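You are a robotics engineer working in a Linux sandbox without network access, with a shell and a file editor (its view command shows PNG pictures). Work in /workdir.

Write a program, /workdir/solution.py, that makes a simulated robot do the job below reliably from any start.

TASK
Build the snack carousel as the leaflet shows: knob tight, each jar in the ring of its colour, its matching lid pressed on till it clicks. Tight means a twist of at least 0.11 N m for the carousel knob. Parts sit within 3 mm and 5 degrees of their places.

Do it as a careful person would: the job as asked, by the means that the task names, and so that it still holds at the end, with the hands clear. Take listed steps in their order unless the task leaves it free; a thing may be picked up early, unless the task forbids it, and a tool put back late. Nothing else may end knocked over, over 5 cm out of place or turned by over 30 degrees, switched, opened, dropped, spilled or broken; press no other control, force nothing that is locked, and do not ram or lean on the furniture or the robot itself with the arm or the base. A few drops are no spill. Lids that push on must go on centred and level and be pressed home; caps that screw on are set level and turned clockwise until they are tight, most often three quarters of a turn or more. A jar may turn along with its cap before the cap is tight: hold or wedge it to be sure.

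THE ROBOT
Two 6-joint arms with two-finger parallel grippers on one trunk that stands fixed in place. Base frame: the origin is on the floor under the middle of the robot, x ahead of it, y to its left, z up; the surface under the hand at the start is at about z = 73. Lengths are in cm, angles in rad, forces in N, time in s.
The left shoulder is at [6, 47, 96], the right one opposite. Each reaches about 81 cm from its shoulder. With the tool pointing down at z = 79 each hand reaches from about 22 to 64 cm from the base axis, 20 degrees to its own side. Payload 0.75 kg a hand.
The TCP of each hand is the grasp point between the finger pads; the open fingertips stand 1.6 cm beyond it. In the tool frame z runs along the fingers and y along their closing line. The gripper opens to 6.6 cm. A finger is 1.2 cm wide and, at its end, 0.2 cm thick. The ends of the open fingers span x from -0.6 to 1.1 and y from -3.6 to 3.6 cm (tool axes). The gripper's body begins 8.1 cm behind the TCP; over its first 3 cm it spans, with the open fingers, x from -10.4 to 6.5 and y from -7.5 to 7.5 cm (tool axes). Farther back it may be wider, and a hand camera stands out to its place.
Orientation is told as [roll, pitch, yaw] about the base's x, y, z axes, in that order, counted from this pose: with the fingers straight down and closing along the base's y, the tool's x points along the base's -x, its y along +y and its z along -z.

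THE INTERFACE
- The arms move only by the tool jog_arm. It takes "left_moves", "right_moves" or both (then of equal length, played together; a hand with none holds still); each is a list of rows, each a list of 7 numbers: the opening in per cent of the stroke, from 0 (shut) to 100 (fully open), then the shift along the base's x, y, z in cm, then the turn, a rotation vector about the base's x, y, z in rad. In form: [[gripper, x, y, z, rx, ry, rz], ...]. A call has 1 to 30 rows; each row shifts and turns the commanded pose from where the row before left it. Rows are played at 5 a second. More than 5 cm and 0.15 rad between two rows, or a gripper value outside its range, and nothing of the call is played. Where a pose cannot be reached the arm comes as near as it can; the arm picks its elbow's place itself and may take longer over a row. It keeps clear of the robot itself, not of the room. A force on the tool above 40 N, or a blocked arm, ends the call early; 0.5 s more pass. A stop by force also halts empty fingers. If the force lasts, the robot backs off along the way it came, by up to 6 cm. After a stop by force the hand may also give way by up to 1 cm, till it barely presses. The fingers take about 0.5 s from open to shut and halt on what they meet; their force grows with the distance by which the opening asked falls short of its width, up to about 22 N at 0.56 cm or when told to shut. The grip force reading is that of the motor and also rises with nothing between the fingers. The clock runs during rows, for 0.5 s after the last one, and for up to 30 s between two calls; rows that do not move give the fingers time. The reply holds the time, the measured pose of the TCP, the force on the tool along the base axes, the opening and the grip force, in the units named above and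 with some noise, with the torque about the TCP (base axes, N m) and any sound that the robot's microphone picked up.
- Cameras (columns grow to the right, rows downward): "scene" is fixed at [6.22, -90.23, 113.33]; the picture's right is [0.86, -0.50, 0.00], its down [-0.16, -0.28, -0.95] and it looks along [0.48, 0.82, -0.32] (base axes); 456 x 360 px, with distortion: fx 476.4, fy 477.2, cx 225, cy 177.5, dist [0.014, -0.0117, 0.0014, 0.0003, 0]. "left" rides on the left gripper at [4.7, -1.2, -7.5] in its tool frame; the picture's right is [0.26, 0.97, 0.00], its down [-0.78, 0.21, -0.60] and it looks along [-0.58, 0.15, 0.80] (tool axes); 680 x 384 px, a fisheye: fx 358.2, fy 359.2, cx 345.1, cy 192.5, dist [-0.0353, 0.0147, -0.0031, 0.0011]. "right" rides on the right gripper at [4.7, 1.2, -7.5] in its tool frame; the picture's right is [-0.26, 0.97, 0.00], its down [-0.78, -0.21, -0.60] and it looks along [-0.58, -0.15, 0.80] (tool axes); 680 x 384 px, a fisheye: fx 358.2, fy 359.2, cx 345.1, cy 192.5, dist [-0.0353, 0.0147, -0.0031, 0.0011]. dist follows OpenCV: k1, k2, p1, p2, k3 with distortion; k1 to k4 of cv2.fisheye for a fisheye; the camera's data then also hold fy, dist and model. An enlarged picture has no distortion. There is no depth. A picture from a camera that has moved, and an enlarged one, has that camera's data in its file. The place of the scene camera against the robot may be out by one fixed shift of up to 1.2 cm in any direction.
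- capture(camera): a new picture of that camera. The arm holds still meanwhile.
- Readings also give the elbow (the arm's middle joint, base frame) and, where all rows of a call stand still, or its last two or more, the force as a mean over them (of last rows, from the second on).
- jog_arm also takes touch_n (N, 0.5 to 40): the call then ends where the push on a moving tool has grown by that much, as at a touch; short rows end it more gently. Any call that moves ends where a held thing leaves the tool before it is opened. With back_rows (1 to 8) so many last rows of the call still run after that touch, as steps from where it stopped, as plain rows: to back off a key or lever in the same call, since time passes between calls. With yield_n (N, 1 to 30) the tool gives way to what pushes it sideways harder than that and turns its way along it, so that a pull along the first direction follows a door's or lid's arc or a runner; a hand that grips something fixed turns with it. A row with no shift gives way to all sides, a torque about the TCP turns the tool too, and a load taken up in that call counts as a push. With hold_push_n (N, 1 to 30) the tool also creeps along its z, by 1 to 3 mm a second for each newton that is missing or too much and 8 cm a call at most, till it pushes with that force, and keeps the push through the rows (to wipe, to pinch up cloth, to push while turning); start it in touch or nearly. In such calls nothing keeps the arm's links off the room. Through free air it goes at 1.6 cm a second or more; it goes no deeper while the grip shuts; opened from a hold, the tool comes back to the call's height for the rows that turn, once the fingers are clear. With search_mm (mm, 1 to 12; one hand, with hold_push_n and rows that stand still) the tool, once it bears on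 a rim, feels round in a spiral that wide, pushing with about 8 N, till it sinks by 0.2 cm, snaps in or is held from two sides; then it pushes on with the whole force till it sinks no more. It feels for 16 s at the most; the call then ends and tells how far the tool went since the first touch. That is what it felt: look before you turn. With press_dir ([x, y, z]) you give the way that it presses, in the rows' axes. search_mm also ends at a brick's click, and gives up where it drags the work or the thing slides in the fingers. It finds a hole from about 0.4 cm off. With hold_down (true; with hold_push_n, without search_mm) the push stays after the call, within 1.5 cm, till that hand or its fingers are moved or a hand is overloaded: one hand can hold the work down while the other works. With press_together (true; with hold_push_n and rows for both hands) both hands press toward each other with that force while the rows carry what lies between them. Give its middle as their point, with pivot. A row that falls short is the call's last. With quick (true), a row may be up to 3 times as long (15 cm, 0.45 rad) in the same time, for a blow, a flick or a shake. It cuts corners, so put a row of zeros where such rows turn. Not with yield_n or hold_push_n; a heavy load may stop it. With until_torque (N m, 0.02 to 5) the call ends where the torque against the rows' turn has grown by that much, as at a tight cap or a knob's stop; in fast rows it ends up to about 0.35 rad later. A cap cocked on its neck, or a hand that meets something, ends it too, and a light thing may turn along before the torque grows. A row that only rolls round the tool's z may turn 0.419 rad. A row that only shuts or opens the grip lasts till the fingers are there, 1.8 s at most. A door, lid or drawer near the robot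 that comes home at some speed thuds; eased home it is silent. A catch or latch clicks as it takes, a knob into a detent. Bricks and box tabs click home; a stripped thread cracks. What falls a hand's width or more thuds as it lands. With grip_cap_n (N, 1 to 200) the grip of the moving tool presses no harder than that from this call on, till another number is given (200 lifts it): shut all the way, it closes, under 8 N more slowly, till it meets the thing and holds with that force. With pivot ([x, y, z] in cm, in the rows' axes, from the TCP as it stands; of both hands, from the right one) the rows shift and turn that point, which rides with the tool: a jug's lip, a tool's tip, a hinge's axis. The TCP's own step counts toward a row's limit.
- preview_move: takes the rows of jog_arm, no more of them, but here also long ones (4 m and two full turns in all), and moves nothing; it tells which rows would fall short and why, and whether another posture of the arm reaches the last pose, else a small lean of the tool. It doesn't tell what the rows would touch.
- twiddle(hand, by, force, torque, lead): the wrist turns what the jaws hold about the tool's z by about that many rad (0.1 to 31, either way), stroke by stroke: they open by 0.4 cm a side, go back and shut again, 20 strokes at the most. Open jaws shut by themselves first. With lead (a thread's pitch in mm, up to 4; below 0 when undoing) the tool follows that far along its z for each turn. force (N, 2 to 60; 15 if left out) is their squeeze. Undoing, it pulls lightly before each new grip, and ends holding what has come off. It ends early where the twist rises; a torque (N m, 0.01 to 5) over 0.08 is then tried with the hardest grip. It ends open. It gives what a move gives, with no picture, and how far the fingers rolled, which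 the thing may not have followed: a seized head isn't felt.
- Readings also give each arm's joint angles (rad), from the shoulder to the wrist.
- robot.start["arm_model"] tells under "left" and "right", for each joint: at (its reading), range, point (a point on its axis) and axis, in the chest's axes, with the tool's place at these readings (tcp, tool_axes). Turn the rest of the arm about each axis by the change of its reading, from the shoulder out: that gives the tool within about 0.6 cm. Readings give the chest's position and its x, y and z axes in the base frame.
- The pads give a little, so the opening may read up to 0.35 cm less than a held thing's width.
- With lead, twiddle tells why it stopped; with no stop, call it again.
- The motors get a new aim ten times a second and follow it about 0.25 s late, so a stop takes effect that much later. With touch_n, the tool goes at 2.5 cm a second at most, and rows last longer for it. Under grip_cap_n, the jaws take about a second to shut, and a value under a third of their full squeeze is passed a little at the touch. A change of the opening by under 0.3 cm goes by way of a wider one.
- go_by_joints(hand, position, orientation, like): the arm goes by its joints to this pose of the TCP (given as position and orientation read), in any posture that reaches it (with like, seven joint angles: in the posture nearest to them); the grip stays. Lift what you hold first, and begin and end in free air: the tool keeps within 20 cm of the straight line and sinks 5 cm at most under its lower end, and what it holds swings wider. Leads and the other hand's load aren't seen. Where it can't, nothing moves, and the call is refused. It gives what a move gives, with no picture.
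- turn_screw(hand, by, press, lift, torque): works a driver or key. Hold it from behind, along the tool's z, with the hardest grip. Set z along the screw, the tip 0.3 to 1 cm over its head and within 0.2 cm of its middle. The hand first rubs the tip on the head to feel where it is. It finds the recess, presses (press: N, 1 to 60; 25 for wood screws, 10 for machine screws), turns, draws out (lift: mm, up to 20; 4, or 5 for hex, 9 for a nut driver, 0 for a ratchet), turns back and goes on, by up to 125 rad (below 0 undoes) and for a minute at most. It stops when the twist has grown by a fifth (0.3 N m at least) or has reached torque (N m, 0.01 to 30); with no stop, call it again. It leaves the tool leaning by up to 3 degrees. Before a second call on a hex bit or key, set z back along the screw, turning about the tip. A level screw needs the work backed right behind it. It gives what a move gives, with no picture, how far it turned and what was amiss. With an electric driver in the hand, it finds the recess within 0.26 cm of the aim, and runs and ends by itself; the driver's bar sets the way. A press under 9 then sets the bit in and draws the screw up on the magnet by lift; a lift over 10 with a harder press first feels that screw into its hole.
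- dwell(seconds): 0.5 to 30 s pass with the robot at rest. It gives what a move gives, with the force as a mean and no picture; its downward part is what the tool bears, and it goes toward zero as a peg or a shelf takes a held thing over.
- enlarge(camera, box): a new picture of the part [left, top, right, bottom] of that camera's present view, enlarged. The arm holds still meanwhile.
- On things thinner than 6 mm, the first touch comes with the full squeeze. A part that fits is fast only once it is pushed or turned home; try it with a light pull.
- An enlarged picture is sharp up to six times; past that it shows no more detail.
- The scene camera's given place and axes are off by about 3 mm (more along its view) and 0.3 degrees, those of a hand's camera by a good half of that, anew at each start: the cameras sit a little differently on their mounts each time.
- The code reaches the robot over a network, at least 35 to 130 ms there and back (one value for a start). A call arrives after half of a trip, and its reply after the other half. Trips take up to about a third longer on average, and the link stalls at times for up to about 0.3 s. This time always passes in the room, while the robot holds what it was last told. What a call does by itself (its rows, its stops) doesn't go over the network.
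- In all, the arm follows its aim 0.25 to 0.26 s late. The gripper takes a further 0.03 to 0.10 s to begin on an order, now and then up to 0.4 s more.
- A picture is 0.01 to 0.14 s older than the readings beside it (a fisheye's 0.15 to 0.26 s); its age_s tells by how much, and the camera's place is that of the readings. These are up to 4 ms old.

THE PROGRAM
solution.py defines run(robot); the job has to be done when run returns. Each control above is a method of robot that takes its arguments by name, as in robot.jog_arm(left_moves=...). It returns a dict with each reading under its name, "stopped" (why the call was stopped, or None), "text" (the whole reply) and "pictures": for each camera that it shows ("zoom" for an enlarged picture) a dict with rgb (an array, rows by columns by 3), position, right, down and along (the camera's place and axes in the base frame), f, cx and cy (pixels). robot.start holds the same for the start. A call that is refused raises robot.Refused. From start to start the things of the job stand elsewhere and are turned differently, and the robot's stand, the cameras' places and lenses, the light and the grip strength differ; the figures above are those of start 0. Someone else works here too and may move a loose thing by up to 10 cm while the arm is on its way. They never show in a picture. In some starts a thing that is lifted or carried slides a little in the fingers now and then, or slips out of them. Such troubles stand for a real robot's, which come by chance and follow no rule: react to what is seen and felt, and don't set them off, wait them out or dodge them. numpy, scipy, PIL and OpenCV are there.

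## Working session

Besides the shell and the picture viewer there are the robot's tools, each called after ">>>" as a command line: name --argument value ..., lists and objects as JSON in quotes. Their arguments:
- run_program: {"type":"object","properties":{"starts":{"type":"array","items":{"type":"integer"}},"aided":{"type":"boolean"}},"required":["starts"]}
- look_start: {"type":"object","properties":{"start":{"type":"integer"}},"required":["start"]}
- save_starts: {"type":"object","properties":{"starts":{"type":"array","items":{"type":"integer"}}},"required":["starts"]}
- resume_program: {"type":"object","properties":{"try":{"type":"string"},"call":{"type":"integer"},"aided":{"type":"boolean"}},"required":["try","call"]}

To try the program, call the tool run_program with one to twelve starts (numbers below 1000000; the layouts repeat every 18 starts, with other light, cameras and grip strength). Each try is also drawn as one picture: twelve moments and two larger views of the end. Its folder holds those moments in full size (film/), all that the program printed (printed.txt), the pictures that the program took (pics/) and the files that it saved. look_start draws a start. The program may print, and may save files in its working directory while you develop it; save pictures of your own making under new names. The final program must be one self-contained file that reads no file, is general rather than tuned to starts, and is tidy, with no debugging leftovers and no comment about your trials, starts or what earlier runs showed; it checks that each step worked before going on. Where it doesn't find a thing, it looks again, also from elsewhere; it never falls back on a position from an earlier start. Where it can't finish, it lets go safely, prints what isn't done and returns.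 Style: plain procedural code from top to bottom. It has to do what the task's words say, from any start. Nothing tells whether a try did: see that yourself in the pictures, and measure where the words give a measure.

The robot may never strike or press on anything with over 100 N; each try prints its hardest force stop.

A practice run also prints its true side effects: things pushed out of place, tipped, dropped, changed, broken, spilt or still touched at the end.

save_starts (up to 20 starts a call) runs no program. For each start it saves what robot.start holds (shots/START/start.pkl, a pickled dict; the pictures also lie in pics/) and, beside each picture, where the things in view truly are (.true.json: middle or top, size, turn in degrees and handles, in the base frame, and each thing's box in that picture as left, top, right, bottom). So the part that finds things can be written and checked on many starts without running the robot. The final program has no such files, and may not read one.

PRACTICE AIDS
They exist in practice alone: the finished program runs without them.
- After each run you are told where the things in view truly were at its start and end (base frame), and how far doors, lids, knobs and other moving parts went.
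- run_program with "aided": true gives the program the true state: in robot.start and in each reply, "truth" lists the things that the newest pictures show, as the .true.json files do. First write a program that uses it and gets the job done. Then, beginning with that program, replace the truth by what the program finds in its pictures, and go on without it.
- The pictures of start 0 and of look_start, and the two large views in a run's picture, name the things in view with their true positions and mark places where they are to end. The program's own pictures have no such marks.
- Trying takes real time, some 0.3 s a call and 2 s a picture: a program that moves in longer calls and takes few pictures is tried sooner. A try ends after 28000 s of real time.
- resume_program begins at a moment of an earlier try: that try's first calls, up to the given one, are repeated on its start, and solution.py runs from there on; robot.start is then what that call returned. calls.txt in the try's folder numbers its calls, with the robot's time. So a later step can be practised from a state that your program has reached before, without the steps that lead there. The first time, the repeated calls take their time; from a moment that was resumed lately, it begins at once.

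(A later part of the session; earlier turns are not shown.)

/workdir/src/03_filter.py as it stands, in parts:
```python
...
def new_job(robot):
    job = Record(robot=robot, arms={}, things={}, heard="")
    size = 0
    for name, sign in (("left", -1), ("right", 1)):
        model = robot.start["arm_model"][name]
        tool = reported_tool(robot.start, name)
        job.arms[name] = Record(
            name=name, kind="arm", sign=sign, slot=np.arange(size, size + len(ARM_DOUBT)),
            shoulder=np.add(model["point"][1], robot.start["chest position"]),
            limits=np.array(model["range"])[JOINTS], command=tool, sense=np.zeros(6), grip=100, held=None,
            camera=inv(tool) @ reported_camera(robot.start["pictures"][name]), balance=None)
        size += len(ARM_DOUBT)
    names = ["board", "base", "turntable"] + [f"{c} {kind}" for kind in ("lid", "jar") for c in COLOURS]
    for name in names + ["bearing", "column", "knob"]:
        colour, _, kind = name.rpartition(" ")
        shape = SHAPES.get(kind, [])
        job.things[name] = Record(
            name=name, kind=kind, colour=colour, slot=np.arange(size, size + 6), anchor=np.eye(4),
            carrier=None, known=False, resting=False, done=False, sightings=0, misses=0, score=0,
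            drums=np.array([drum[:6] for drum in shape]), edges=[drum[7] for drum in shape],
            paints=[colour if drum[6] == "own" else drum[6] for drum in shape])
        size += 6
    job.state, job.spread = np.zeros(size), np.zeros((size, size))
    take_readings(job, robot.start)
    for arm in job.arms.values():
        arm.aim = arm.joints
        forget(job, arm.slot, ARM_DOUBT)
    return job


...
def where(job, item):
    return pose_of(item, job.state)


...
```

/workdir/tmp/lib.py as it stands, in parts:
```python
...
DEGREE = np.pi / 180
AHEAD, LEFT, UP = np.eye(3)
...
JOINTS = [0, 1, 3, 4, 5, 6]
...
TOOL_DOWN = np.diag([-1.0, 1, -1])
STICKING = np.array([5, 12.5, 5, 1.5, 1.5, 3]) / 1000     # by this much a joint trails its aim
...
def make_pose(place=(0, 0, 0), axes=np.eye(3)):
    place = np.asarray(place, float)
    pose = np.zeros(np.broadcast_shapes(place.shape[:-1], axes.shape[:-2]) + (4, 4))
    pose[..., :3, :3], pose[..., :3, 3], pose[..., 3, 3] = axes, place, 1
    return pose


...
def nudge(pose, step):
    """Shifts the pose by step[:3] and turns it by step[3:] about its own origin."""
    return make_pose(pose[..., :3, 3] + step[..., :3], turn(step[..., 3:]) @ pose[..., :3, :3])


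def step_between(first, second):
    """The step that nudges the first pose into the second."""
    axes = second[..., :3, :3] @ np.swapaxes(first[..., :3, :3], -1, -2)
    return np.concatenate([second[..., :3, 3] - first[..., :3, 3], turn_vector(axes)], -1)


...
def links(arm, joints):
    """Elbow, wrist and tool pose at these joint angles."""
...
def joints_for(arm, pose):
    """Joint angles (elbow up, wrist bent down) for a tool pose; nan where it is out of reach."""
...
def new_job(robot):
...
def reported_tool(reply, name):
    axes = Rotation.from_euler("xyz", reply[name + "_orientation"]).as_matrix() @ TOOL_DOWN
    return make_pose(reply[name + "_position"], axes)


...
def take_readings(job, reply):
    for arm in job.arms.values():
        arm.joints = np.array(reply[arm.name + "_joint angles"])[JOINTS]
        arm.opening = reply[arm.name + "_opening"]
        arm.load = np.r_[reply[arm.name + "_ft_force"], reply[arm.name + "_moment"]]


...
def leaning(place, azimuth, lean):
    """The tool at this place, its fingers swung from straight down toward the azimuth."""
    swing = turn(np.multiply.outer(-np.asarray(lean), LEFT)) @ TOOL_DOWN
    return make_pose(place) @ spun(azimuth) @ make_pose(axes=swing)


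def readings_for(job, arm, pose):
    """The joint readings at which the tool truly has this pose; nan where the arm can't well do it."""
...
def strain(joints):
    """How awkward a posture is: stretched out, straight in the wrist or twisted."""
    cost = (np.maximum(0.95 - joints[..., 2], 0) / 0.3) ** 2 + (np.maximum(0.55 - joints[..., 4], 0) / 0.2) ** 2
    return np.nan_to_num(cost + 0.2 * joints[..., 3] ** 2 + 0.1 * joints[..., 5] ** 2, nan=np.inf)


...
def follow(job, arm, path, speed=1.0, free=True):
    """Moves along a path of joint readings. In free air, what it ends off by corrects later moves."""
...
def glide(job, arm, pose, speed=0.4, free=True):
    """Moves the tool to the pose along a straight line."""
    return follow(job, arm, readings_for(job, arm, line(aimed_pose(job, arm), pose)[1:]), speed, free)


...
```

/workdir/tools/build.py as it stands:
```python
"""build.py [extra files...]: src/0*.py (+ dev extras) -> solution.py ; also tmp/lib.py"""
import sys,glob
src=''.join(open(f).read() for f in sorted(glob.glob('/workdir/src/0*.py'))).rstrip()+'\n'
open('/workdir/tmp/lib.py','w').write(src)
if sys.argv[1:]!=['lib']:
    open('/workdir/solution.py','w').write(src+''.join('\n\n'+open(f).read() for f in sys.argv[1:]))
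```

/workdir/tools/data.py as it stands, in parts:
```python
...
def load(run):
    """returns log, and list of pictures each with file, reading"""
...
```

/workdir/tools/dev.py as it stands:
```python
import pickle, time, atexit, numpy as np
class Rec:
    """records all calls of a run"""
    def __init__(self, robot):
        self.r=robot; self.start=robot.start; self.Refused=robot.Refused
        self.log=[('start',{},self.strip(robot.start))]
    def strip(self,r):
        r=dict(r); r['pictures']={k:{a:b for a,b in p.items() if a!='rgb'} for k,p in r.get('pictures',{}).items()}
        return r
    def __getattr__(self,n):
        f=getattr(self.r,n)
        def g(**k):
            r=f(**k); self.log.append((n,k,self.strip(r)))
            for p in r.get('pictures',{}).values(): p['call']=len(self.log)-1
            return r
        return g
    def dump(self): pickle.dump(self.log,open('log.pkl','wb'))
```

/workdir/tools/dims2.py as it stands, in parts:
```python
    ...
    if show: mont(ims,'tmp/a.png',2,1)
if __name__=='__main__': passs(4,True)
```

```bash
cd /workdir && cat > tmp/sag.py <<'EOF'
import sys,glob; sys.path[:0]=['/workdir/tools','/workdir/tmp']
from lib import *
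import pickle
np.set_printoptions(precision=1,suppress=True,linewidth=200)
def jac(arm,q):
    T=links(arm,np.vstack([q,q+1e-5*np.eye(6)]))[2];return step_between(T[0],T[1:]).T/1e-5
def feats(arm,q):
    def z(q):
        e,w,t=links(arm,q);return np.stack([e[...,2],w[...,2]-e[...,2],t[...,2,3]-w[...,2],t[...,2,0]*10],-1)
    Z=z(np.vstack([q,q+1e-5*np.eye(6)]));return -(Z[1:]-Z[0])/1e-5/10
D=[];k=0
for run in sorted(glob.glob('runs/006*')+glob.glob('runs/010*')):
    log=pickle.load(open(run+'/log.pkl','rb'));job=new_job(Record(start=log[0][2]))
    for h,arm in job.arms.items():
        C=arm.command;qc=joints_for(arm,C);qm=qc.copy();q0=arm.joints
        for n,a,r in log:
            if n!='jog_arm' or h+'_moves' not in a: continue
            if 'out of reach' in r['text']: break
            for row in a[h+'_moves']:
                C=nudge(C,np.array(row[1:],float));qc=joints_for(arm,C)
                if np.isfinite(qc).all(): qm=np.clip(qm,qc-STICKING,qc+STICKING)
            q=np.array(r[h+'_joint angles'])[JOINTS]
            if np.abs(q-q0).max()>.05 and np.abs(q-qc).max()<.1: D.append(dict(k=k,e=(q-qc)*1000,s=(qc-qm)/STICKING,F=feats(arm,q),Ji=inv(jac(arm,q))@np.block([[np.eye(3),np.zeros((3,3))],[np.zeros((3,3)),C[:3,:3]]]),q=q))
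            q0=q
        print(run,h,sum(d['k']==k for d in D),end=';');k+=1
A=[];y=[]
for d in D:
    M=np.zeros((6,42+6*k))
    for j in range(6): M[j,7*j:7*j+7]=np.r_[-d['s'][j],d['F'][j],-d['s'][j]*abs(d['F'][j]@[1.5,1,.5,0]),0]
    M[:,42+6*d['k']:48+6*d['k']]=d['Ji']*[100,100,100,1,1,1];A.append(M);y.append(d['e'])
A=np.vstack(A);y=np.concatenate(y);w=np.ones(len(y))
for i in range(10): x=np.linalg.solve((A.T*w)@A+.02*np.eye(A.shape[1]),(A.T*w)@y);r=y-A@x;w=1/(1+(r/5)**2)
print();print(x[:42].reshape(6,7));print(r.reshape(-1,6).std(0),np.median(abs(r.reshape(-1,6)),0)*1.48);print(x[42:].reshape(-1,6))
EOF
python3 tmp/sag.py
```

```text
runs/006_start0 left 3;runs/006_start0 right 7;runs/006_start10 left 1;runs/006_start10 right 14;runs/006_start13 left 2;runs/006_start13 right 2;runs/010_start19 left 6;runs/010_start19 right 7;runs/010_start21 left 6;runs/010_start21 right 7;runs/010_start23 left 6;runs/010_start23 right 7;runs/010_start24 left 6;runs/010_start24 right 7;runs/010_start26 left 6;runs/010_start26 right 7;runs/010_start32 left 6;runs/010_start32 right 7;
[[ 4.  -0.   0.   0.  -0.  -0.   0. ]
 [ 3.7  5.9  1.8  5.8 -4.1  1.6  0. ]
 [-5.5  0.   3.9 -4.6  0.6  5.1  0. ]
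 [ 2.4  0.   0.   2.  -0.4  4.1  0. ]
 [ 2.   0.   0.  -0.5  0.9  4.1  0. ]
 [ 5.2  0.   0.   0.   2.3  0.   0. ]]
[2.9 2.9 3.9 1.9 2.8 3.5] [2.3 2.6 2.4 1.5 2.7 3.1]
[[  1.6  -2.2  10.1  16.7 -16.1  -0.1]
 [  0.9  -0.1   6.6 -10.6 -15.8   0.9]
 [  0.1   0.6   7.9  15.3  -6.7   6.7]
 [  1.3   1.4   7.5 -15.  -18.1  -4.8]
 [ -0.1   1.3  12.2  18.8 -15.5   1.1]
 [ -1.8   2.9   4.1 -15.7 -13.9  -3.5]
 [  0.1  -0.8   8.6  20.3 -11.8  -0.5]
 [  0.5   1.    9.7 -20.1 -15.5  -2.9]
 [  0.1  -1.5   9.7  21.6 -14.3   2.1]
 [  0.9   1.    8.1 -18.1 -13.1  -1.9]
 [  0.5  -1.1   7.1  17.  -11.5   1.6]
 [ -0.2   0.9   7.8 -17.  -10.6  -2.4]
 [ -0.3  -1.3   8.4  18.8 -13.4   3.2]
 [  0.5   0.    8.1 -18.5  -8.3  -2.2]
 [  1.6   0.4   6.7  12.4 -16.4  -0.5]
 [  0.7   1.7   9.8 -21.4 -14.6  -1.3]
 [  1.   -1.6   8.7  11.5 -19.4  -0.2]
 [  2.3  -0.9   6.5   7.9 -16.2  -1.4]]
```

```bash
cd /workdir && cat > dev/moves.py <<'EOF'
import sys; sys.path.insert(0,'/workdir/tools')
from dev import Rec
np.set_printoptions(precision=2,suppress=True,linewidth=200)
def run(robot):
    robot=Rec(robot);job=new_job(robot);L,R=job.arms['left'],job.arms['right'];rng=np.random.default_rng(int(L.joints[0]*1000)%1000)
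    P=lambda arm,x,y,z,a,l:leaning([x,y*arm.sign,z],a*DEGREE*arm.sign,l*DEGREE)
    go=lambda arm,T:follow(job,arm,np.linspace(arm.aim,readings_for(job,arm,T),20)[1:])
    park=(25,-44,102,5,-5);go(L,P(L,*park));E=[]
    for arm in(R,L):
        n=0
        while n<14:
            T=P(arm,*rng.uniform([28,-45,93,-30,15],[58,-8,99,70,50]));T2=nudge(T,np.r_[0,0,rng.choice([-2,3]),0,0,0])
            if strain(readings_for(job,arm,np.array([T,T2]))).max()>3: continue
            n+=1;go(arm,T);e=[norm(step_between(where(job,arm),T)[:3])]
            for k in range(4): glide(job,arm,T2);e.append(norm(step_between(where(job,arm),T2)[:3]))
            E.append(e)
        if arm is R: go(R,P(R,*park))
    print(np.median(E,0),np.max(E,0),robot.log[-1][2]['time_s'])
    robot.dump()
EOF
python3 - <<'EOF'
import re
p='/workdir/src/03_filter.py';s=open(p).read()
s=s.replace("command=tool, sense","command=make_pose(tool[:3, 3] + 0.8 * UP, TOOL_DOWN),\n            sense");open(p,'w').write(s)
EOF
python3 tools/build.py dev/moves.py
```

```text
(no output)
```

>>> run_program --starts '[18,28]'

```text
start 18: the program ran to its end; ended at 243 s after 142 calls; force stops 0; side effects: none; picture: runs/011_start18/film.png
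truly, at the start (base frame, cm): carousel base middle [47.0, 0.0, 81.0], turned -90.0 degrees; bearing ring middle [28.8, -2.6, 74.3], turned 178.0 degrees; carousel turntable middle [48.0, 24.5, 75.8], turned -65.0 degrees; carousel column middle [29.5, 22.6, 76.9], turned 38.0 degrees; red snack jar middle [56.7, -21.2, 77.4], turned -23.0 degrees; yellow snack jar middle [72.6, -31.0, 76.5], turned 151.0 degrees; green snack jar middle [58.0, -44.9, 76.5], turned -94.0 degrees; blue snack jar middle [46.5, -21.4, 77.4], turned 105.0 degrees; purple snack jar middle [58.4, -33.7, 77.4], turned -87.0 degrees; carousel knob middle [30.8, 34.0, 75.5], turned 76.0 degrees; red jar lid middle [34.5, -24.2, 75.2], turned 13.0 degrees; yellow jar lid middle [46.6, -29.8, 75.2], turned 112.0 degrees; green jar lid middle [36.2, -35.2, 75.2], turned -108.0 degrees; blue jar lid middle [41.3, -44.6, 74.3], turned 83.0 degrees; purple jar lid middle [35.0, -16.4, 75.2], turned 177.0 degrees; carousel board middle [43.5, 0.0, 73.4], turned -90.0 degrees
truly, at the end (base frame, cm): carousel base middle [47.0, 0.0, 81.0], turned -90.0 degrees; bearing ring middle [28.8, -2.6, 74.3], turned 178.0 degrees; carousel turntable middle [48.0, 24.5, 75.8], turned -65.0 degrees; carousel column middle [29.5, 22.6, 76.9], turned 38.0 degrees; red snack jar middle [56.7, -21.2, 77.4], turned -23.0 degrees; yellow snack jar middle [72.6, -31.0, 76.5], turned 151.0 degrees; green snack jar middle [58.0, -44.9, 76.5], turned -94.0 degrees; blue snack jar middle [46.5, -21.4, 77.4], turned 105.0 degrees; purple snack jar middle [58.4, -33.7, 77.4], turned -87.0 degrees; carousel knob middle [30.8, 34.0, 75.5], turned 76.0 degrees; red jar lid middle [34.5, -24.2, 75.2], turned 13.0 degrees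; yellow jar lid middle [46.6, -29.8, 75.2], turned 112.0 degrees; green jar lid middle [36.2, -35.2, 75.2], turned -108.0 degrees; blue jar lid middle [41.3, -44.6, 74.3], turned 83.0 degrees; purple jar lid middle [35.0, -16.4, 75.2], turned 177.0 degrees; carousel board middle [43.5, 0.0, 73.4], turned -90.0 degrees
[0.58 0.23 0.24 0.21 0.19] [1.58 0.43 0.54 0.49 0.43] 242.6

start 28: the program ran to its end; ended at 253 s after 142 calls; force stops 0; side effects: none; picture: runs/011_start28/film.png
truly, at the start (base frame, cm): carousel base middle [47.0, 0.0, 81.0], turned -90.0 degrees; bearing ring middle [28.1, 18.5, 74.3], turned -113.0 degrees; carousel turntable middle [49.5, 28.8, 75.8], turned 176.0 degrees; carousel column middle [33.1, 5.3, 76.9], turned 25.0 degrees; red snack jar middle [36.4, -36.6, 77.4], turned -94.0 degrees; yellow snack jar middle [27.9, -28.7, 77.4], turned -100.0 degrees; green snack jar middle [65.1, -25.9, 76.5], turned -92.0 degrees; blue snack jar middle [47.3, -25.2, 77.4], turned -78.0 degrees; purple snack jar middle [51.1, -33.8, 77.4], turned -31.0 degrees; carousel knob middle [28.8, 28.1, 75.5], turned -6.0 degrees; red jar lid middle [27.9, -5.9, 75.2], turned -113.0 degrees; yellow jar lid middle [36.0, -26.6, 75.2], turned 75.0 degrees; green jar lid middle [49.3, -45.2, 74.3], turned 132.0 degrees; blue jar lid middle [68.5, -40.9, 74.3], turned 7.0 degrees; purple jar lid middle [28.8, -17.8, 75.2], turned -110.0 degrees; carousel board middle [43.5, 0.0, 73.4], turned -90.0 degrees
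truly, at the end (base frame, cm): carousel base middle [47.0, 0.0, 81.0], turned -90.0 degrees; bearing ring middle [28.1, 18.5, 74.3], turned -113.0 degrees; carousel turntable middle [49.5, 28.8, 75.8], turned 176.0 degrees; carousel column middle [33.1, 5.3, 76.9], turned 25.0 degrees; red snack jar middle [36.4, -36.6, 77.4], turned -94.0 degrees; yellow snack jar middle [27.9, -28.7, 77.4], turned -100.0 degrees; green snack jar middle [65.1, -25.9, 76.5], turned -92.0 degrees; blue snack jar middle [47.3, -25.2, 77.4], turned -78.0 degrees; purple snack jar middle [51.1, -33.8, 77.4], turned -31.0 degrees; carousel knob middle [28.8, 28.1, 75.5], turned -6.0 degrees; red jar lid middle [27.9, -5.9, 75.2], turned -113.0 degrees; yellow jar lid middle [36.0, -26.6, 75.2], turned 75.0 degrees; green jar lid middle [49.3, -45.2, 74.3], turned 132.0 degrees; blue jar lid middle [68.5, -40.9, 74.3], turned 7.0 degrees; purple jar lid middle [28.8, -17.8, 75.2], turned -110.0 degrees; carousel board middle [43.5, 0.0, 73.4], turned -90.0 degrees
[0.52 0.23 0.19 0.23 0.21] [1.7  0.63 0.41 0.41 0.51] 252.9
```

```bash
cd /workdir && cat > tmp/sag2.py <<'EOF'
import sys,glob; sys.path[:0]=['/workdir/tools','/workdir/tmp']
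from lib import *
import pickle
np.set_printoptions(precision=1,suppress=True,linewidth=200)
def jac(arm,q):
    T=links(arm,np.vstack([q,q+1e-5*np.eye(6)]))[2];return step_between(T[0],T[1:]).T/1e-5
def feats(arm,q):
    def z(q):
        e,w,t=links(arm,q);return np.stack([e[...,2],w[...,2]-e[...,2],t[...,2,3]-w[...,2],t[...,2,0]*10],-1)
    Z=z(np.vstack([q,q+1e-5*np.eye(6)]));return -(Z[1:]-Z[0])/1e-5/10
def seqs(pat):
  for run in sorted(glob.glob(pat)):
    log=pickle.load(open(run+'/log.pkl','rb'));job=new_job(Record(start=log[0][2]))
    for h,arm in job.arms.items():
        C=make_pose(np.array(log[0][2][h+'_position'])+.8*UP,TOOL_DOWN);qc=joints_for(arm,C);D=[]
        for n,a,r in log:
            if n!='jog_arm' or h+'_moves' not in a: continue
            Q=[]
            for row in a[h+'_moves']:
                C=nudge(C,np.array(row[1:],float));Q.append(joints_for(arm,C))
            q=joints_for(arm,reported_tool(r,h));J=jac(arm,q)
            D.append(dict(Q=np.array(Q),qc=Q[-1],q=q,F=feats(arm,q),J=J,tau=J.T@np.r_[np.array(r[h+'_ft_force'])/100,r[h+'_moment']],C=C))
        yield run,arm,D
if __name__=='__main__':
  for run,arm,D in list(seqs('runs/011*'))[1:2]:
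    for a,b in zip(D[:31],D[1:]):
        print(' | '.join('%6.1f %6.1f %5.1f %5.2f'%((b['qc'][j]-a['qc'][j])*1e3,(b['q'][j]-a['q'][j])*1e3,(b['q'][j]-b['qc'][j])*1e3,b['tau'][j]) for j in range(5)))
EOF
python3 tmp/sag2.py
```

```text
   8.3    2.9  -1.7 -0.17 |  -53.3  -51.9  10.4  1.06 |  -93.2  -74.8  21.1  1.57 |  138.7  129.8  -2.5  0.17 |  111.9  107.4  -1.1  0.36
  -8.4   -5.3   1.3 -0.08 |   -0.3   -4.5   6.2  0.90 |   -7.0   -3.8  24.3  1.61 |   -1.0    3.8   2.3  0.14 |    2.8   -2.2  -6.1  0.42
  11.9    0.0 -10.6 -0.74 |   26.0   15.5  -4.2  0.71 |   -4.8   -3.2  25.9  2.36 |   -0.5    2.7   5.4  0.09 |    2.0    2.2  -6.0  1.13
   2.1    3.5  -9.2 -0.80 |  -32.2  -21.0   6.9  1.01 |   -2.4   -8.0  20.3  1.06 |   -4.5    4.1  14.1 -0.08 |   -1.0    6.1   1.1  0.32
-448.6 -435.7   3.6  1.02 |  522.8  521.9   6.1 -0.16 | -204.7 -206.6  18.5  1.60 | 1325.5 1321.8  10.4 -0.05 | -179.7 -175.4   5.4  1.11
  -1.3   -0.0   4.9  0.07 |   35.6   35.2   5.7 -1.27 |   44.0   24.0  -1.6 -1.89 |  154.1  136.8  -6.9  0.22 |  -58.3  -56.5   7.2 -0.31
  -1.2   -2.2   3.9 -0.26 |  -25.3  -12.9  18.1  0.10 |    5.4    6.9  -0.2 -1.96 |   10.0   12.4  -4.5  0.19 |   -3.4   -5.2   5.5 -0.63
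   2.2    0.1   1.9  0.23 |   32.3   18.1   3.9 -0.21 |    1.7    7.9   6.0  0.25 |   -6.9    0.2   2.6 -0.05 |   -0.4   -5.9   0.0  0.11
   2.2   -0.1  -0.4  0.28 |  -27.9  -12.9  18.9  0.98 |  -14.6   -3.3  17.4  0.93 |    3.7   11.3  10.2 -0.03 |    5.5    6.9   1.5  0.19
 519.0  514.9  -4.5 -1.35 |  495.9  484.9   7.9 -0.50 | -591.9 -591.3  17.9  1.64 | -2087.0 -2088.3   8.8  0.16 |  181.6  182.2   2.1  1.05
  -4.5    0.1   0.1  0.45 |   21.9   19.2   5.2 -1.96 |   32.4   17.5   3.1 -1.92 |  -99.2  -99.7   8.3 -0.33 |  -35.1  -37.3  -0.0 -0.23
  -4.5   -0.6   4.1  1.01 |  -25.0   -0.7  29.6  1.50 |    1.4    3.7   5.3 -1.21 |    5.1  -10.2  -7.0 -0.16 |   -1.4   -2.3  -1.0 -0.97
  -1.8    0.5   6.3  0.53 |    7.9   -0.5  21.1  0.48 |    0.7    1.2   5.9 -1.13 |    7.1   12.2  -1.8 -0.11 |   -0.8    1.1   0.9 -0.66
  -0.4   -0.5   6.2  0.64 |    8.0    0.9  14.0 -0.49 |    0.6    0.2   5.5 -0.97 |   -5.8   -6.4  -2.4 -0.01 |   -0.7    0.9   2.6 -0.50
-149.5 -148.3   7.5  0.65 | -103.2  -88.2  28.9  2.00 | -210.5 -197.7  18.2  1.95 | 1475.6 1472.8  -5.2  0.00 |  370.7  369.0   0.9  0.59
  13.2    0.3  -5.5  0.10 |  -32.4  -29.0  32.3  2.23 |  -55.6  -56.7  17.2  1.43 |  -33.3  -23.3   4.8 -0.04 |   74.1   76.3   3.1  0.16
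   3.4    2.9  -5.9 -0.34 |   -7.1   -8.9  30.4 -0.38 |   15.1    2.2   4.3 -2.77 |   -9.4  -15.9  -1.7  0.08 |   -9.9  -15.2  -2.2 -1.68
   1.3    0.1  -7.2 -0.50 |    4.8    0.2  25.8 -0.24 |    4.7    3.5   3.1 -2.36 |    2.3    2.2  -1.8 -0.08 |    5.8    9.4   1.4 -1.51
   1.3    1.4  -7.1 -0.84 |    5.1   -1.0  19.6 -0.48 |    0.4    2.4   5.2 -1.98 |    1.5    1.9  -1.4 -0.24 |   -5.2   -5.2   1.5 -1.15
-460.8 -449.1   4.6  0.62 |   25.0   15.2   9.8  0.67 |  -16.2   -6.0  15.4  2.51 |  117.6  117.1  -1.9 -0.17 |  239.9  243.7   5.3  1.47
  12.1    0.3  -7.2 -0.31 |   13.7   11.4   7.5 -1.27 |   56.4   39.6  -1.4 -1.24 |   -4.8   -0.4   2.5  0.18 |  -72.5  -72.5   5.3 -0.28
   2.3    1.3  -8.2 -0.89 |    2.2    0.3   5.5 -1.26 |    2.5    7.3   3.4 -1.26 |   -5.3   -2.4   5.3  0.01 |   -0.8   -7.0  -0.9 -0.35
   2.3    2.7  -7.9  0.13 |    2.7    5.5   8.4  0.17 |  -12.8   -0.7  15.5  2.14 |   -4.7   -7.0   3.0 -0.24 |    5.7    6.0  -0.6  1.35
  -6.2   -0.3  -2.0  0.17 |  -24.9   -3.3  29.9  1.41 |   -4.0    0.5  20.0  0.89 |    1.0   -1.1   0.9 -0.17 |   -3.7   -2.6   0.5  0.09
1124.8 1120.8  -6.0  0.25 | -223.3 -233.0  20.3  0.08 |  400.7  384.5   3.9 -1.92 | -1196.0 -1190.3   6.6 -0.58 |  -58.9  -62.1  -2.7 -1.09
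 -12.3    0.1   6.4  0.47 |   49.7   33.4   4.0 -0.85 |   57.2   55.5   2.2 -1.11 |  -42.5  -46.2   2.9 -0.24 |  -74.1  -67.9   3.4 -0.21
  -2.4   -0.8   8.1  1.32 |  -31.1  -10.3  24.7  0.37 |    5.3    3.9   0.9 -1.68 |    4.3    3.1   1.6 -0.31 |  -14.6  -12.3   5.7 -1.25
  -1.8   -3.2   6.6  0.15 |   24.2    4.9   5.4 -1.37 |    4.0    4.5   1.4 -1.57 |   -4.6   -6.7  -0.5 -0.52 |   -6.4  -10.6   1.4 -0.13
  11.0    1.2  -3.3  0.99 |  -25.4   -9.9  20.9  0.42 |   -3.2    2.8   7.3 -1.78 |    5.5    4.4  -1.6 -0.24 |    5.1   -1.9  -5.6 -1.26
-307.6 -299.0   5.3  0.53 |  -66.7  -64.6  23.0  1.76 | -129.7 -117.0  20.1  1.81 |  384.9  386.8   0.3  0.50 |  -76.3  -70.4   0.3  0.39
  11.1    0.9  -4.9 -0.10 |   45.0   24.5   2.4 -1.28 |   52.7   34.0   1.4 -1.22 |  -41.9  -35.2   6.9 -0.27 |  -59.7  -56.2   3.8 -0.10
```

```bash
cd /workdir && cat > tmp/sag3.py <<'EOF'
from sag2 import *
for run,arm,D in list(seqs('runs/008_start0'))[1:2]:
    print(len(D))
    for a,b in list(zip(D,D[1:]))[:44]:
        print(len(b['Q']),' | '.join('%5.1f %5.1f %5.1f'%((b['qc'][j]-a['qc'][j])*1e3,(b['q'][j]-a['q'][j])*1e3,(b['q'][j]-b['qc'][j])*1e3) for j in range(6)))
EOF
cd /workdir && PYTHONPATH=tmp python3 tmp/sag3.py
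```

```text
Traceback (most recent call last):
  File "/workdir/tmp/sag3.py", line 1, in <module>
    from sag2 import *
  File "/workdir/tmp/sag2.py", line 2, in <module>
    from lib import *
  File "/workdir/tmp/lib.py", line 9, in <module>
    import cv2
ModuleNotFoundError: No module named 'cv2'
```

```bash
cd /workdir && python3 tmp/sag3.py
```

```text
Traceback (most recent call last):
  File "/workdir/tmp/sag3.py", line 2, in <module>
    for run,arm,D in list(seqs('runs/008_start0'))[1:2]:
                     ~~~~^^^^^^^^^^^^^^^^^^^^^^^^^
  File "/workdir/tmp/sag2.py", line 13, in seqs
    log=pickle.load(open(run+'/log.pkl','rb'));job=new_job(Record(start=log[0][2]))
                    ~~~~^^^^^^^^^^^^^^^^^^^^^
FileNotFoundError: [Errno 2] No such file or directory: 'runs/008_start0/log.pkl'
```

```bash
cd /workdir && cat > dev/ramps.py <<'EOF'
import sys; sys.path.insert(0,'/workdir/tools')
from dev import Rec
def run(robot):
    robot=Rec(robot);job=new_job(robot);L,R=job.arms['left'],job.arms['right']
    P=lambda arm,x,y,z,a,l:leaning([x,y*arm.sign,z],a*DEGREE*arm.sign,l*DEGREE)
    go=lambda arm,T:follow(job,arm,np.linspace(arm.aim,readings_for(job,arm,T),20)[1:])
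    go(L,P(L,25,-44,102,5,-5));go(R,P(R,45,-7,92,45,30));arm=R
    def step(*dqs):
        rows=[]
        for dq in dqs:
            C=links(arm,joints_for(arm,arm.command)+np.array(dq)/1000*np.ones(6))[2];rows.append([100.]+step_between(arm.command,C).round(9).tolist());arm.command=C
        robot.jog_arm(right_moves=rows)
    for i in range(5): step(0)
    for i in range(16): step(2.5)
    for i in range(16): step(-2.5)
    for i in range(6): step(0.05)
    for j in (1,2):
        for i in range(6): step(np.eye(6)[j]*15*(-1)**i)
    robot.dump()
EOF
python3 tools/build.py dev/ramps.py
```

```text
(no output)
```

>>> run_program --starts '[18]'

```text
start 18: the program ran to its end; ended at 48 s after 57 calls; force stops 0; side effects: none; picture: runs/012_start18/film.png
truly, at the start (base frame, cm): carousel base middle [47.0, 0.0, 81.0], turned -90.0 degrees; bearing ring middle [28.8, -2.6, 74.3], turned 178.0 degrees; carousel turntable middle [48.0, 24.5, 75.8], turned -65.0 degrees; carousel column middle [29.5, 22.6, 76.9], turned 38.0 degrees; red snack jar middle [56.7, -21.2, 77.4], turned -23.0 degrees; yellow snack jar middle [72.6, -31.0, 76.5], turned 151.0 degrees; green snack jar middle [58.0, -44.9, 76.5], turned -94.0 degrees; blue snack jar middle [46.5, -21.4, 77.4], turned 105.0 degrees; purple snack jar middle [58.4, -33.7, 77.4], turned -87.0 degrees; carousel knob middle [30.8, 34.0, 75.5], turned 76.0 degrees; red jar lid middle [34.5, -24.2, 75.2], turned 13.0 degrees; yellow jar lid middle [46.6, -29.8, 75.2], turned 112.0 degrees; green jar lid middle [36.2, -35.2, 75.2], turned -108.0 degrees; blue jar lid middle [41.3, -44.6, 74.3], turned 83.0 degrees; purple jar lid middle [35.0, -16.4, 75.2], turned 177.0 degrees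; carousel board middle [43.5, 0.0, 73.4], turned -90.0 degrees
truly, at the end (base frame, cm): carousel base middle [47.0, 0.0, 81.0], turned -90.0 degrees; bearing ring middle [28.8, -2.6, 74.3], turned 178.0 degrees; carousel turntable middle [48.0, 24.5, 75.8], turned -65.0 degrees; carousel column middle [29.5, 22.6, 76.9], turned 38.0 degrees; red snack jar middle [56.7, -21.2, 77.4], turned -23.0 degrees; yellow snack jar middle [72.6, -31.0, 76.5], turned 151.0 degrees; blue snack jar middle [46.5, -21.4, 77.4], turned 105.0 degrees; purple snack jar middle [58.4, -33.7, 77.4], turned -87.0 degrees; carousel knob middle [30.8, 34.0, 75.5], turned 76.0 degrees; red jar lid middle [34.5, -24.2, 75.2], turned 13.0 degrees; yellow jar lid middle [46.6, -29.8, 75.2], turned 112.0 degrees; green jar lid middle [36.2, -35.2, 75.2], turned -108.0 degrees; blue jar lid middle [41.3, -44.6, 74.3], turned 83.0 degrees; purple jar lid middle [35.0, -16.4, 75.2], turned 177.0 degrees; carousel board middle [43.5, 0.0, 73.4], turned -90.0 degrees; carousel leaflet middle [75.0, 6.3, 86.3], turned -85.0 degrees
```

```bash
cd /workdir && sed -i "s#runs/008_start0#runs/012*#; s/\[:44\]//" tmp/sag3.py && python3 tmp/sag3.py
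```

```text
56
1   0.0  -0.2   6.0 |   0.0   0.2   6.2 |   0.0   0.8   8.1 |   0.0   0.1  -1.0 |   0.0  -1.0  -5.7 |   0.0  -0.2   1.2
1   0.0  -0.6   5.4 |   0.0   0.0   6.2 |   0.0   0.3   8.5 |   0.0   2.1   1.1 |   0.0   0.6  -5.1 |   0.0  -2.2  -1.0
1   0.0   0.0   5.4 |   0.0  -0.3   5.9 |   0.0   0.9   9.3 |   0.0  -0.0   1.1 |   0.0  -0.6  -5.6 |   0.0   0.0  -1.0
1   0.0  -0.2   5.3 |   0.0   0.1   6.0 |   0.0   0.6  10.0 |   0.0   0.1   1.2 |   0.0  -0.7  -6.3 |   0.0  -0.2  -1.2
1   0.0  -0.2   5.1 |   0.0   0.1   6.0 |   0.0   0.6  10.6 |   0.0   0.1   1.3 |   0.0  -0.7  -7.0 |   0.0  -0.2  -1.4
1   2.5   0.1   2.7 |   2.3   1.4   5.1 |   2.7   0.3   8.2 |   2.3   0.1  -0.9 |   2.5   4.3  -5.2 |   2.7   1.8  -2.3
1   2.5   0.3   0.5 |   2.3   4.0   6.8 |   2.7   1.0   6.4 |   2.3   0.2  -3.1 |   2.5   9.1   1.4 |   2.7   0.2  -4.8
1   2.5  -0.1  -2.1 |   2.3   0.0   4.5 |   2.7   4.8   8.5 |   2.3   1.9  -3.5 |   2.5  -1.9  -2.9 |   2.7   0.2  -7.3
1   2.5  -0.2  -4.9 |   2.3   3.4   5.6 |   2.7   1.1   7.0 |   2.3   9.9   4.0 |   2.5   4.3  -1.2 |   2.7  -1.7 -11.7
1   2.5   0.1  -7.3 |   2.3   2.8   6.1 |   2.7   3.2   7.4 |   2.3   4.7   6.4 |   2.5   4.9   1.3 |   2.7   1.0 -13.3
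1   2.5   3.5  -6.3 |   2.3   0.9   4.6 |   2.7   4.1   8.8 |   2.4  -2.2   1.8 |   2.5  -4.0  -5.2 |   2.7   6.7  -9.3
1   2.5   4.2  -4.6 |   2.3   4.4   6.8 |   2.7   0.9   7.1 |   2.4  -2.7  -3.2 |   2.5   8.6   0.9 |   2.7   8.8  -3.2
1   2.5   2.7  -4.4 |   2.3   1.4   5.9 |   2.7   2.5   6.9 |   2.4  -1.5  -7.0 |   2.5  -2.0  -3.5 |   2.7   5.5  -0.4
1   2.5   1.9  -5.0 |   2.3   3.5   7.1 |   2.7   0.1   4.3 |   2.4   5.5  -3.9 |   2.5   5.0  -1.0 |   2.7   2.1  -0.9
1   2.5   1.5  -6.1 |   2.3   1.6   6.4 |   2.7   2.5   4.1 |   2.4   7.9   1.7 |   2.5   0.5  -2.9 |   2.7  -1.0  -4.6
1   2.5   4.2  -4.4 |   2.3   4.4   8.5 |   2.7   2.2   3.7 |   2.4  -0.8  -1.5 |   2.5   5.4  -0.0 |   2.7   1.2  -6.1
1   2.5   1.7  -5.2 |   2.3   0.1   6.2 |   2.7   7.9   8.9 |   2.4   3.0  -0.9 |   2.5  -2.2  -4.6 |   2.7   1.2  -7.6
1   2.5   0.8  -6.9 |   2.3   4.0   7.9 |   2.7   0.8   7.0 |   2.4   3.8   0.6 |   2.5   5.0  -2.1 |   2.7  -0.1 -10.4
1   2.5   4.4  -5.0 |   2.3   0.1   5.6 |   2.7   3.4   7.7 |   2.4  -2.8  -4.6 |   2.5  -2.6  -7.2 |   2.7   9.0  -4.0
1   2.5   1.8  -5.7 |   2.3   3.3   6.6 |   2.7  -0.6   4.4 |   2.4   4.8  -2.2 |   2.5   6.0  -3.6 |   2.7   0.2  -6.5
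1   2.5   1.3  -7.0 |   2.3   2.2   6.4 |   2.7   2.2   3.8 |   2.4   6.8   2.2 |   2.5   4.3  -1.8 |   2.7  -1.8 -11.0
1  -2.5   0.3  -4.1 |  -2.3   0.2   8.9 |  -2.7   0.7   7.2 |  -2.4  -0.3   4.2 |  -2.5  -2.8  -2.1 |  -2.7   0.5  -7.9
1  -2.5   0.1  -1.5 |  -2.3   0.1  11.4 |  -2.7  -0.2   9.7 |  -2.4  -1.3   5.3 |  -2.5   4.1   4.5 |  -2.7   1.2  -4.0
1  -2.5  -0.5   0.5 |  -2.3  -0.5  13.2 |  -2.7   1.2  13.6 |  -2.4  -3.9   3.8 |  -2.5  -4.3   2.6 |  -2.7  -1.4  -2.7
1  -2.5  -0.0   3.0 |  -2.3  -0.6  14.9 |  -2.7   0.6  16.9 |  -2.4  -7.1  -1.0 |  -2.5  -2.5   2.6 |  -2.7  -1.2  -1.2
1  -2.5   0.5   5.9 |  -2.3  -0.0  17.1 |  -2.7  -0.5  19.1 |  -2.4   0.1   1.5 |  -2.5  -1.4   3.6 |  -2.7  -0.7   0.8
1  -2.5  -2.1   6.4 |  -2.3   0.6  20.1 |  -2.7  -2.4  19.4 |  -2.4   0.1   4.0 |  -2.5  -3.1   3.0 |  -2.7  -5.9  -2.4
1  -2.5  -3.6   5.3 |  -2.3  -1.0  21.5 |  -2.7  -2.1  20.0 |  -2.4   2.7   9.0 |  -2.5  -0.8   4.7 |  -2.7  -9.2  -9.0
1  -2.5  -1.2   6.6 |  -2.3   0.4  24.1 |  -2.7  -1.2  21.5 |  -2.4  -5.9   5.5 |  -2.5  -8.9  -1.8 |  -2.7   0.4  -5.9
1  -2.5  -2.4   6.6 |  -2.3  -0.2  26.3 |  -2.7  -0.9  23.3 |  -2.4  -3.9   3.9 |  -2.5  -3.7  -3.0 |  -2.7  -1.2  -4.4
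1  -2.5  -3.7   5.5 |  -2.3  -0.2  28.4 |  -2.7  -5.7  20.3 |  -2.4  -2.7   3.6 |  -2.5   2.1   1.5 |  -2.7  -5.9  -7.6
1  -2.5  -0.3   7.7 |  -2.3  -1.1  29.7 |  -2.7  -5.4  17.6 |  -2.4  -9.3  -3.4 |  -2.5   1.6   5.7 |  -2.7   4.2  -0.7
1  -2.5  -3.7   6.5 |  -2.3   0.1  32.1 |  -2.7  -2.6  17.8 |  -2.3   2.0   1.0 |  -2.5  -4.6   3.5 |  -2.7  -0.4   1.5
1  -2.5  -0.0   9.0 |  -2.3  -2.4  32.1 |  -2.7  -1.7  18.7 |  -2.3  -7.7  -4.4 |  -2.5  -4.7   1.3 |  -2.7   0.5   4.6
1  -2.5  -5.6   5.9 |  -2.3  -1.4  33.0 |  -2.7  -3.1  18.4 |  -2.3   5.8   3.7 |  -2.5   0.4   4.2 |  -2.7 -12.4  -5.1
1  -2.5  -2.6   5.9 |  -2.3  -2.4  32.9 |  -2.7  -3.2  17.9 |  -2.3  -1.1   5.0 |  -2.5  -5.4   1.2 |  -2.7  -2.4  -4.8
1  -2.5  -4.0   4.4 |  -2.3  -0.2  35.0 |  -2.7  -5.7  14.9 |  -2.3   0.2   7.6 |  -2.5   3.9   7.6 |  -2.7  -4.7  -6.8
1   0.1   0.6   5.0 |   0.0  -2.0  33.0 |   0.1   0.0  14.8 |   0.0  -3.7   3.9 |   0.0   0.0   7.6 |   0.1   3.4  -3.5
1   0.1  -0.5   4.4 |   0.0  -0.9  32.1 |   0.1   1.0  15.8 |   0.0   1.0   4.8 |   0.0  -2.2   5.4 |   0.1  -2.1  -5.7
1   0.1  -0.6   3.7 |   0.0   0.4  32.4 |   0.1  -1.8  13.9 |   0.0   0.5   5.2 |   0.0   1.4   6.7 |   0.1  -0.9  -6.7
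1   0.1   0.3   4.0 |   0.0   0.5  32.9 |   0.1  -2.0  11.9 |   0.0  -1.8   3.4 |   0.0   0.5   7.2 |   0.1   1.7  -5.1
1   0.1   0.2   4.1 |   0.0  -0.9  31.9 |   0.1   1.5  13.3 |   0.0  -0.2   3.2 |   0.0  -2.5   4.6 |   0.1   0.3  -4.8
1   0.1  -0.2   3.9 |   0.0  -0.1  31.8 |   0.1  -0.6  12.6 |   0.0   0.1   3.2 |   0.0   0.7   5.2 |   0.1  -0.2  -5.1
1   0.0  -0.0   3.8 |  14.5   0.1  17.4 |   0.7  -0.1  11.8 |  -0.0  -0.2   3.1 |  -0.2  -7.0  -1.6 |   0.0   0.1  -5.0
1  -0.0  -0.5   3.4 | -14.5  -0.4  31.5 |  -0.7   0.3  12.8 |   0.0   0.3   3.4 |   0.2   0.1  -1.7 |  -0.0  -0.7  -5.7
1   0.0  -0.0   3.3 |  14.5  -1.4  15.6 |   0.7   1.6  13.7 |  -0.0  -3.3   0.1 |  -0.2  -2.2  -3.6 |   0.0   2.6  -3.1
1  -0.0  -0.2   3.1 | -14.5   0.6  30.7 |  -0.7  -2.3  12.1 |   0.0   5.2   5.3 |   0.2   5.7   1.9 |  -0.0  -4.4  -7.4
1   0.0   0.6   3.8 |  14.5  -0.5  15.6 |   0.7   2.0  13.4 |  -0.0  -8.7  -3.4 |  -0.2  -2.4  -0.3 |   0.0   7.5   0.0
1  -0.0  -0.8   3.0 | -14.5   1.4  31.6 |  -0.7  -3.3  10.7 |   0.0   4.5   1.1 |   0.2  -1.2  -1.7 |  -0.0  -5.2  -5.1
1  -0.0   0.4   3.4 |  -0.4  -1.4  30.7 |  15.4  13.8   9.1 |  -0.0  -0.3   0.9 |   0.0  -4.4  -6.1 |  -0.0   0.6  -4.5
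1   0.0  -1.1   2.3 |   0.4  -1.6  28.6 | -15.4  -2.3  22.2 |   0.0   0.9   1.7 |  -0.0   6.0  -0.1 |   0.0  -1.7  -6.2
1  -0.0   0.6   2.9 |  -0.4   0.6  29.7 |  15.4  -1.3   5.4 |  -0.0   2.9   4.7 |   0.0  -4.3  -4.5 |  -0.0   0.0  -6.2
1   0.0  -0.2   2.7 |   0.4  -0.8  28.5 | -15.4   0.7  21.5 |   0.0   0.9   5.6 |  -0.0   3.1  -1.4 |   0.0  -1.8  -8.0
1  -0.0   0.3   3.0 |  -0.4   0.6  29.6 |  15.4   0.8   6.9 |  -0.0  -0.3   5.3 |   0.0  -2.4  -3.8 |  -0.0   0.5  -7.5
1   0.0  -0.7   2.3 |   0.4  -0.9  28.2 | -15.4  -2.1  20.2 |   0.0  -4.9   0.5 |  -0.0   4.1   0.3 |   0.0   5.9  -1.6
```

```bash
cd /workdir && cat > tmp/sag4.py <<'EOF'
from sag2 import *
for run,arm,D in list(seqs('runs/012*'))[1:2]:
    for i,b in list(enumerate(D))[9:44]:
        s=1 if i<=21 else -1
        T=links(arm,b['q']-np.array([0,19,12.5,0,0,-4])/1e3+s*np.array([5.5,13,6,1.5,2,1])/1e3)[2]
        eu=lambda T:Rotation.from_matrix(T[:3,:3]@TOOL_DOWN).as_euler('xyz')*1e3
        print(i,eu(b['C']),eu(T),step_between(b['C'],T)*[10,10,10,1e3,1e3,1e3],b['C'][:3,3]*10)
log=pickle.load(open(run+'/log.pkl','rb'));print(log[12][1],log[12][2]['text'][:900])
EOF
python3 tmp/sag4.py; sed -n '10,13p' runs/012_start18/calls.txt | cut -c1-400
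```

```text
9 [  11.2 -477.4  775.2] [  13.4 -476.4  778.4] [-0.9  0.5 -0.   0.7  2.1  4.3] [442.3 -72.6 901.2]
10 [  14.7 -469.8  772.7] [  18.3 -465.4  773.5] [-0.6 -0.6 -0.7 -0.8  5.5  2.4] [440.1 -72.4 898.7]
11 [  18.1 -462.2  770.4] [  19.4 -464.4  771.4] [-0.  -0.1  0.2  2.4 -0.7  1.7] [437.9 -72.3 896.3]
12 [  21.4 -454.6  768. ] [  20.4 -450.3  768.5] [-0.7 -0.4 -0.9 -3.6  2.4 -0. ] [435.7 -72.1 893.8]
13 [  24.7 -446.9  765.7] [  21.4 -448.3  766.4] [ 0.2  0.   0.1 -1.1 -3.1 -0.7] [433.5 -72.  891.3]
14 [  27.8 -439.2  763.5] [  27.4 -439.3  761.4] [ 0.3  0.3  0.1 -0.2 -0.3 -2.2] [431.3 -72.  888.9]
15 [  31.  -431.5  761.2] [  34.5 -434.2  757.5] [ 0.5  0.7  0.7  4.2  0.2 -2.3] [429.1 -71.9 886.5]
16 [  34.  -423.8  759.1] [  33.4 -422.2  761.5] [-0.2  0.7 -0.5 -1.5  0.8  2.2] [426.9 -71.8 884.1]
17 [  36.9 -416.1  756.9] [  36.4 -416.2  759.5] [-0.4 -0.1 -0.7 -0.3 -0.4  2.4] [424.7 -71.8 881.7]
18 [  39.8 -408.4  754.8] [  39.3 -406.2  757.5] [ 0.2 -0.6 -1.2 -1.8  1.3  2.5] [422.4 -71.8 879.3]
19 [  42.7 -400.7  752.8] [  40.4 -405.2  754.5] [ 0.5  0.3  0.2  1.6 -4.7  0.9] [420.2 -71.8 876.9]
20 [  45.4 -392.9  750.7] [  44.4 -396.2  752.5] [ 0.8  0.5  0.5  1.5 -3.   1.4] [417.9 -71.8 874.5]
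21 [  48.1 -385.1  748.7] [  49.4 -387.1  750.6] [ 0.8  0.4  0.7  2.2 -0.7  2.3] [415.7 -71.8 872.2]
22 [  45.4 -392.9  750.7] [  49.4 -431.3  742.7] [  7.7   1.3  16.7  28.7 -25.7  -6.5] [417.9 -71.8 874.5]
23 [  42.7 -400.7  752.8] [  48.3 -427.3  742.7] [  5.1   0.7  14.   21.9 -16.   -7.8] [420.2 -71.8 876.9]
24 [  39.8 -408.4  754.8] [  44.1 -431.3  746.8] [  3.7   0.5  11.9  18.5 -14.1  -6.3] [422.4 -71.8 879.3]
25 [  36.9 -416.1  756.9] [  36.7 -434.4  753.9] [  2.4   0.1   9.8  12.3 -13.4  -3.1] [424.7 -71.8 881.7]
26 [  34.  -423.8  759.1] [  36.7 -436.4  754.9] [ 0.2  0.6  7.7 10.4 -7.4 -3. ] [426.9 -71.8 884.1]
27 [  31.  -431.5  761.2] [  34.4 -441.4  759.1] [-0.3  0.8  6.1  9.  -5.  -0.7] [429.1 -71.9 886.5]
28 [  27.8 -439.2  763.5] [  32.9 -445.4  763.2] [-0.7  0.4  5.   7.6 -1.3  1.9] [431.3 -72.  888.9]
29 [  24.7 -446.9  765.7] [  27.7 -455.4  766.3] [-0.6  0.9  3.6  7.9 -4.2  1.9] [433.5 -72.  891.3]
30 [  21.4 -454.6  768. ] [  23.5 -460.4  768.4] [-0.8  0.5  1.9  5.4 -2.9  1.3] [435.7 -72.1 893.8]
31 [  18.1 -462.2  770.4] [  18.  -464.5  773.6] [-0.3  0.   1.4  1.5 -1.7  3.2] [437.9 -72.3 896.3]
32 [  14.7 -469.8  772.7] [  10.8 -469.5  776.7] [-0.6  0.2  1.3 -2.7 -2.2  2.2] [440.1 -72.4 898.7]
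33 [  11.2 -477.4  775.2] [  12.9 -476.5  771.6] [-0.4  0.3  0.1  0.5  1.7 -2.7] [442.3 -72.6 901.2]
34 [   7.6 -485.   777.6] [   5.6 -485.5  777.8] [-0.8  0.9 -0.  -0.9 -1.6 -0.8] [444.5 -72.7 903.7]
35 [   4.  -492.6  780.2] [   5.1 -489.5  781. ] [-0.6  0.1 -0.7 -1.4  2.9  1.3] [446.6 -72.9 906.2]
36 [   0.3 -500.1  782.7] [   2.9 -500.5  782. ] [-0.3  0.6 -0.2  1.9  1.4  0.6] [448.8 -73.1 908.8]
37 [  -3.5 -507.6  785.3] [   0.6 -502.5  783.2] [-0.2  0.1 -0.9 -1.   6.2 -0.2] [450.9 -73.3 911.3]
38 [  -3.4 -507.5  785.3] [  -1.3 -504.5  783.2] [ 0.   0.   0.3 -0.8  3.4 -1.1] [450.9 -73.3 911.3]
39 [  -3.4 -507.3  785.2] [  -1.4 -506.5  784.2] [ 0.3 -0.   0.6  0.7  1.8 -0.1] [450.8 -73.3 911.2]
40 [  -3.3 -507.2  785.2] [  -1.4 -506.5  784.2] [ 0.7 -0.   1.   0.7  1.6 -0.1] [450.8 -73.3 911.2]
41 [  -3.2 -507.   785.1] [  -2.4 -507.5  784.2] [ 1.1  0.3  1.5  0.9  0.1 -0.5] [450.7 -73.3 911.1]
42 [  -3.1 -506.9  785.1] [  -2.4 -509.5  784.2] [ 1.2  0.3  1.7  2.3 -1.4 -0.5] [450.7 -73.3 911. ]
43 [  -3.1 -506.7  785. ] [  -2.4 -509.5  784.2] [ 1.3  0.3  2.   2.4 -1.6 -0.5] [450.6 -73.3 911. ]
{'right_moves': [[100.0, -0.217620187, 0.01521683, -0.248913689, -0.003095333, 0.007600669, -0.000839423]]} time_s: 14.2
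left_position: [24.76, 43.85, 101.98]
left_orientation: [0.002, 0.094, -0.085]
left_ft_force: [3.1, -1.5, 1.2]
left_moment: [0.03, 0.05, 0.09]
left_opening: 6.6
left_gripper_force: 0.1
left_joint angles: [0.161, -0.49, 0.0, 2.175, 0.005, 1.552, 0.073]
left_elbow: [-2.81, 48.4, 125.3]
right_position: [44.04, -7.67, 89.26]
right_orientation: [0.014, -0.455, 0.775]
right_ft_force: [-0.1, -1.5, 2.2]
right_moment: [0.01, -0.14, 0.07]
right_opening: 6.6
right_gripper_force: 0.0
right_joint angles: [0.801, 0.468, 0.0, 1.546, 0.003, 0.672, 0.021]
right_elbow: [19.11, -33.51, 120.09]
right joints allow a turn about the tool's z of: [2.967, -2.967]
chest position: [0.02, 0.01, 96.0]
chest axes: [[1.0, 0.0, 0.0], [0.0, 1.0, 0.0], [0.0, 0.0, 1.0]]
10 12.7 s jog_arm
11 13.4 s jog_arm
12 14.2 s jog_arm
13 14.9 s jog_arm
```

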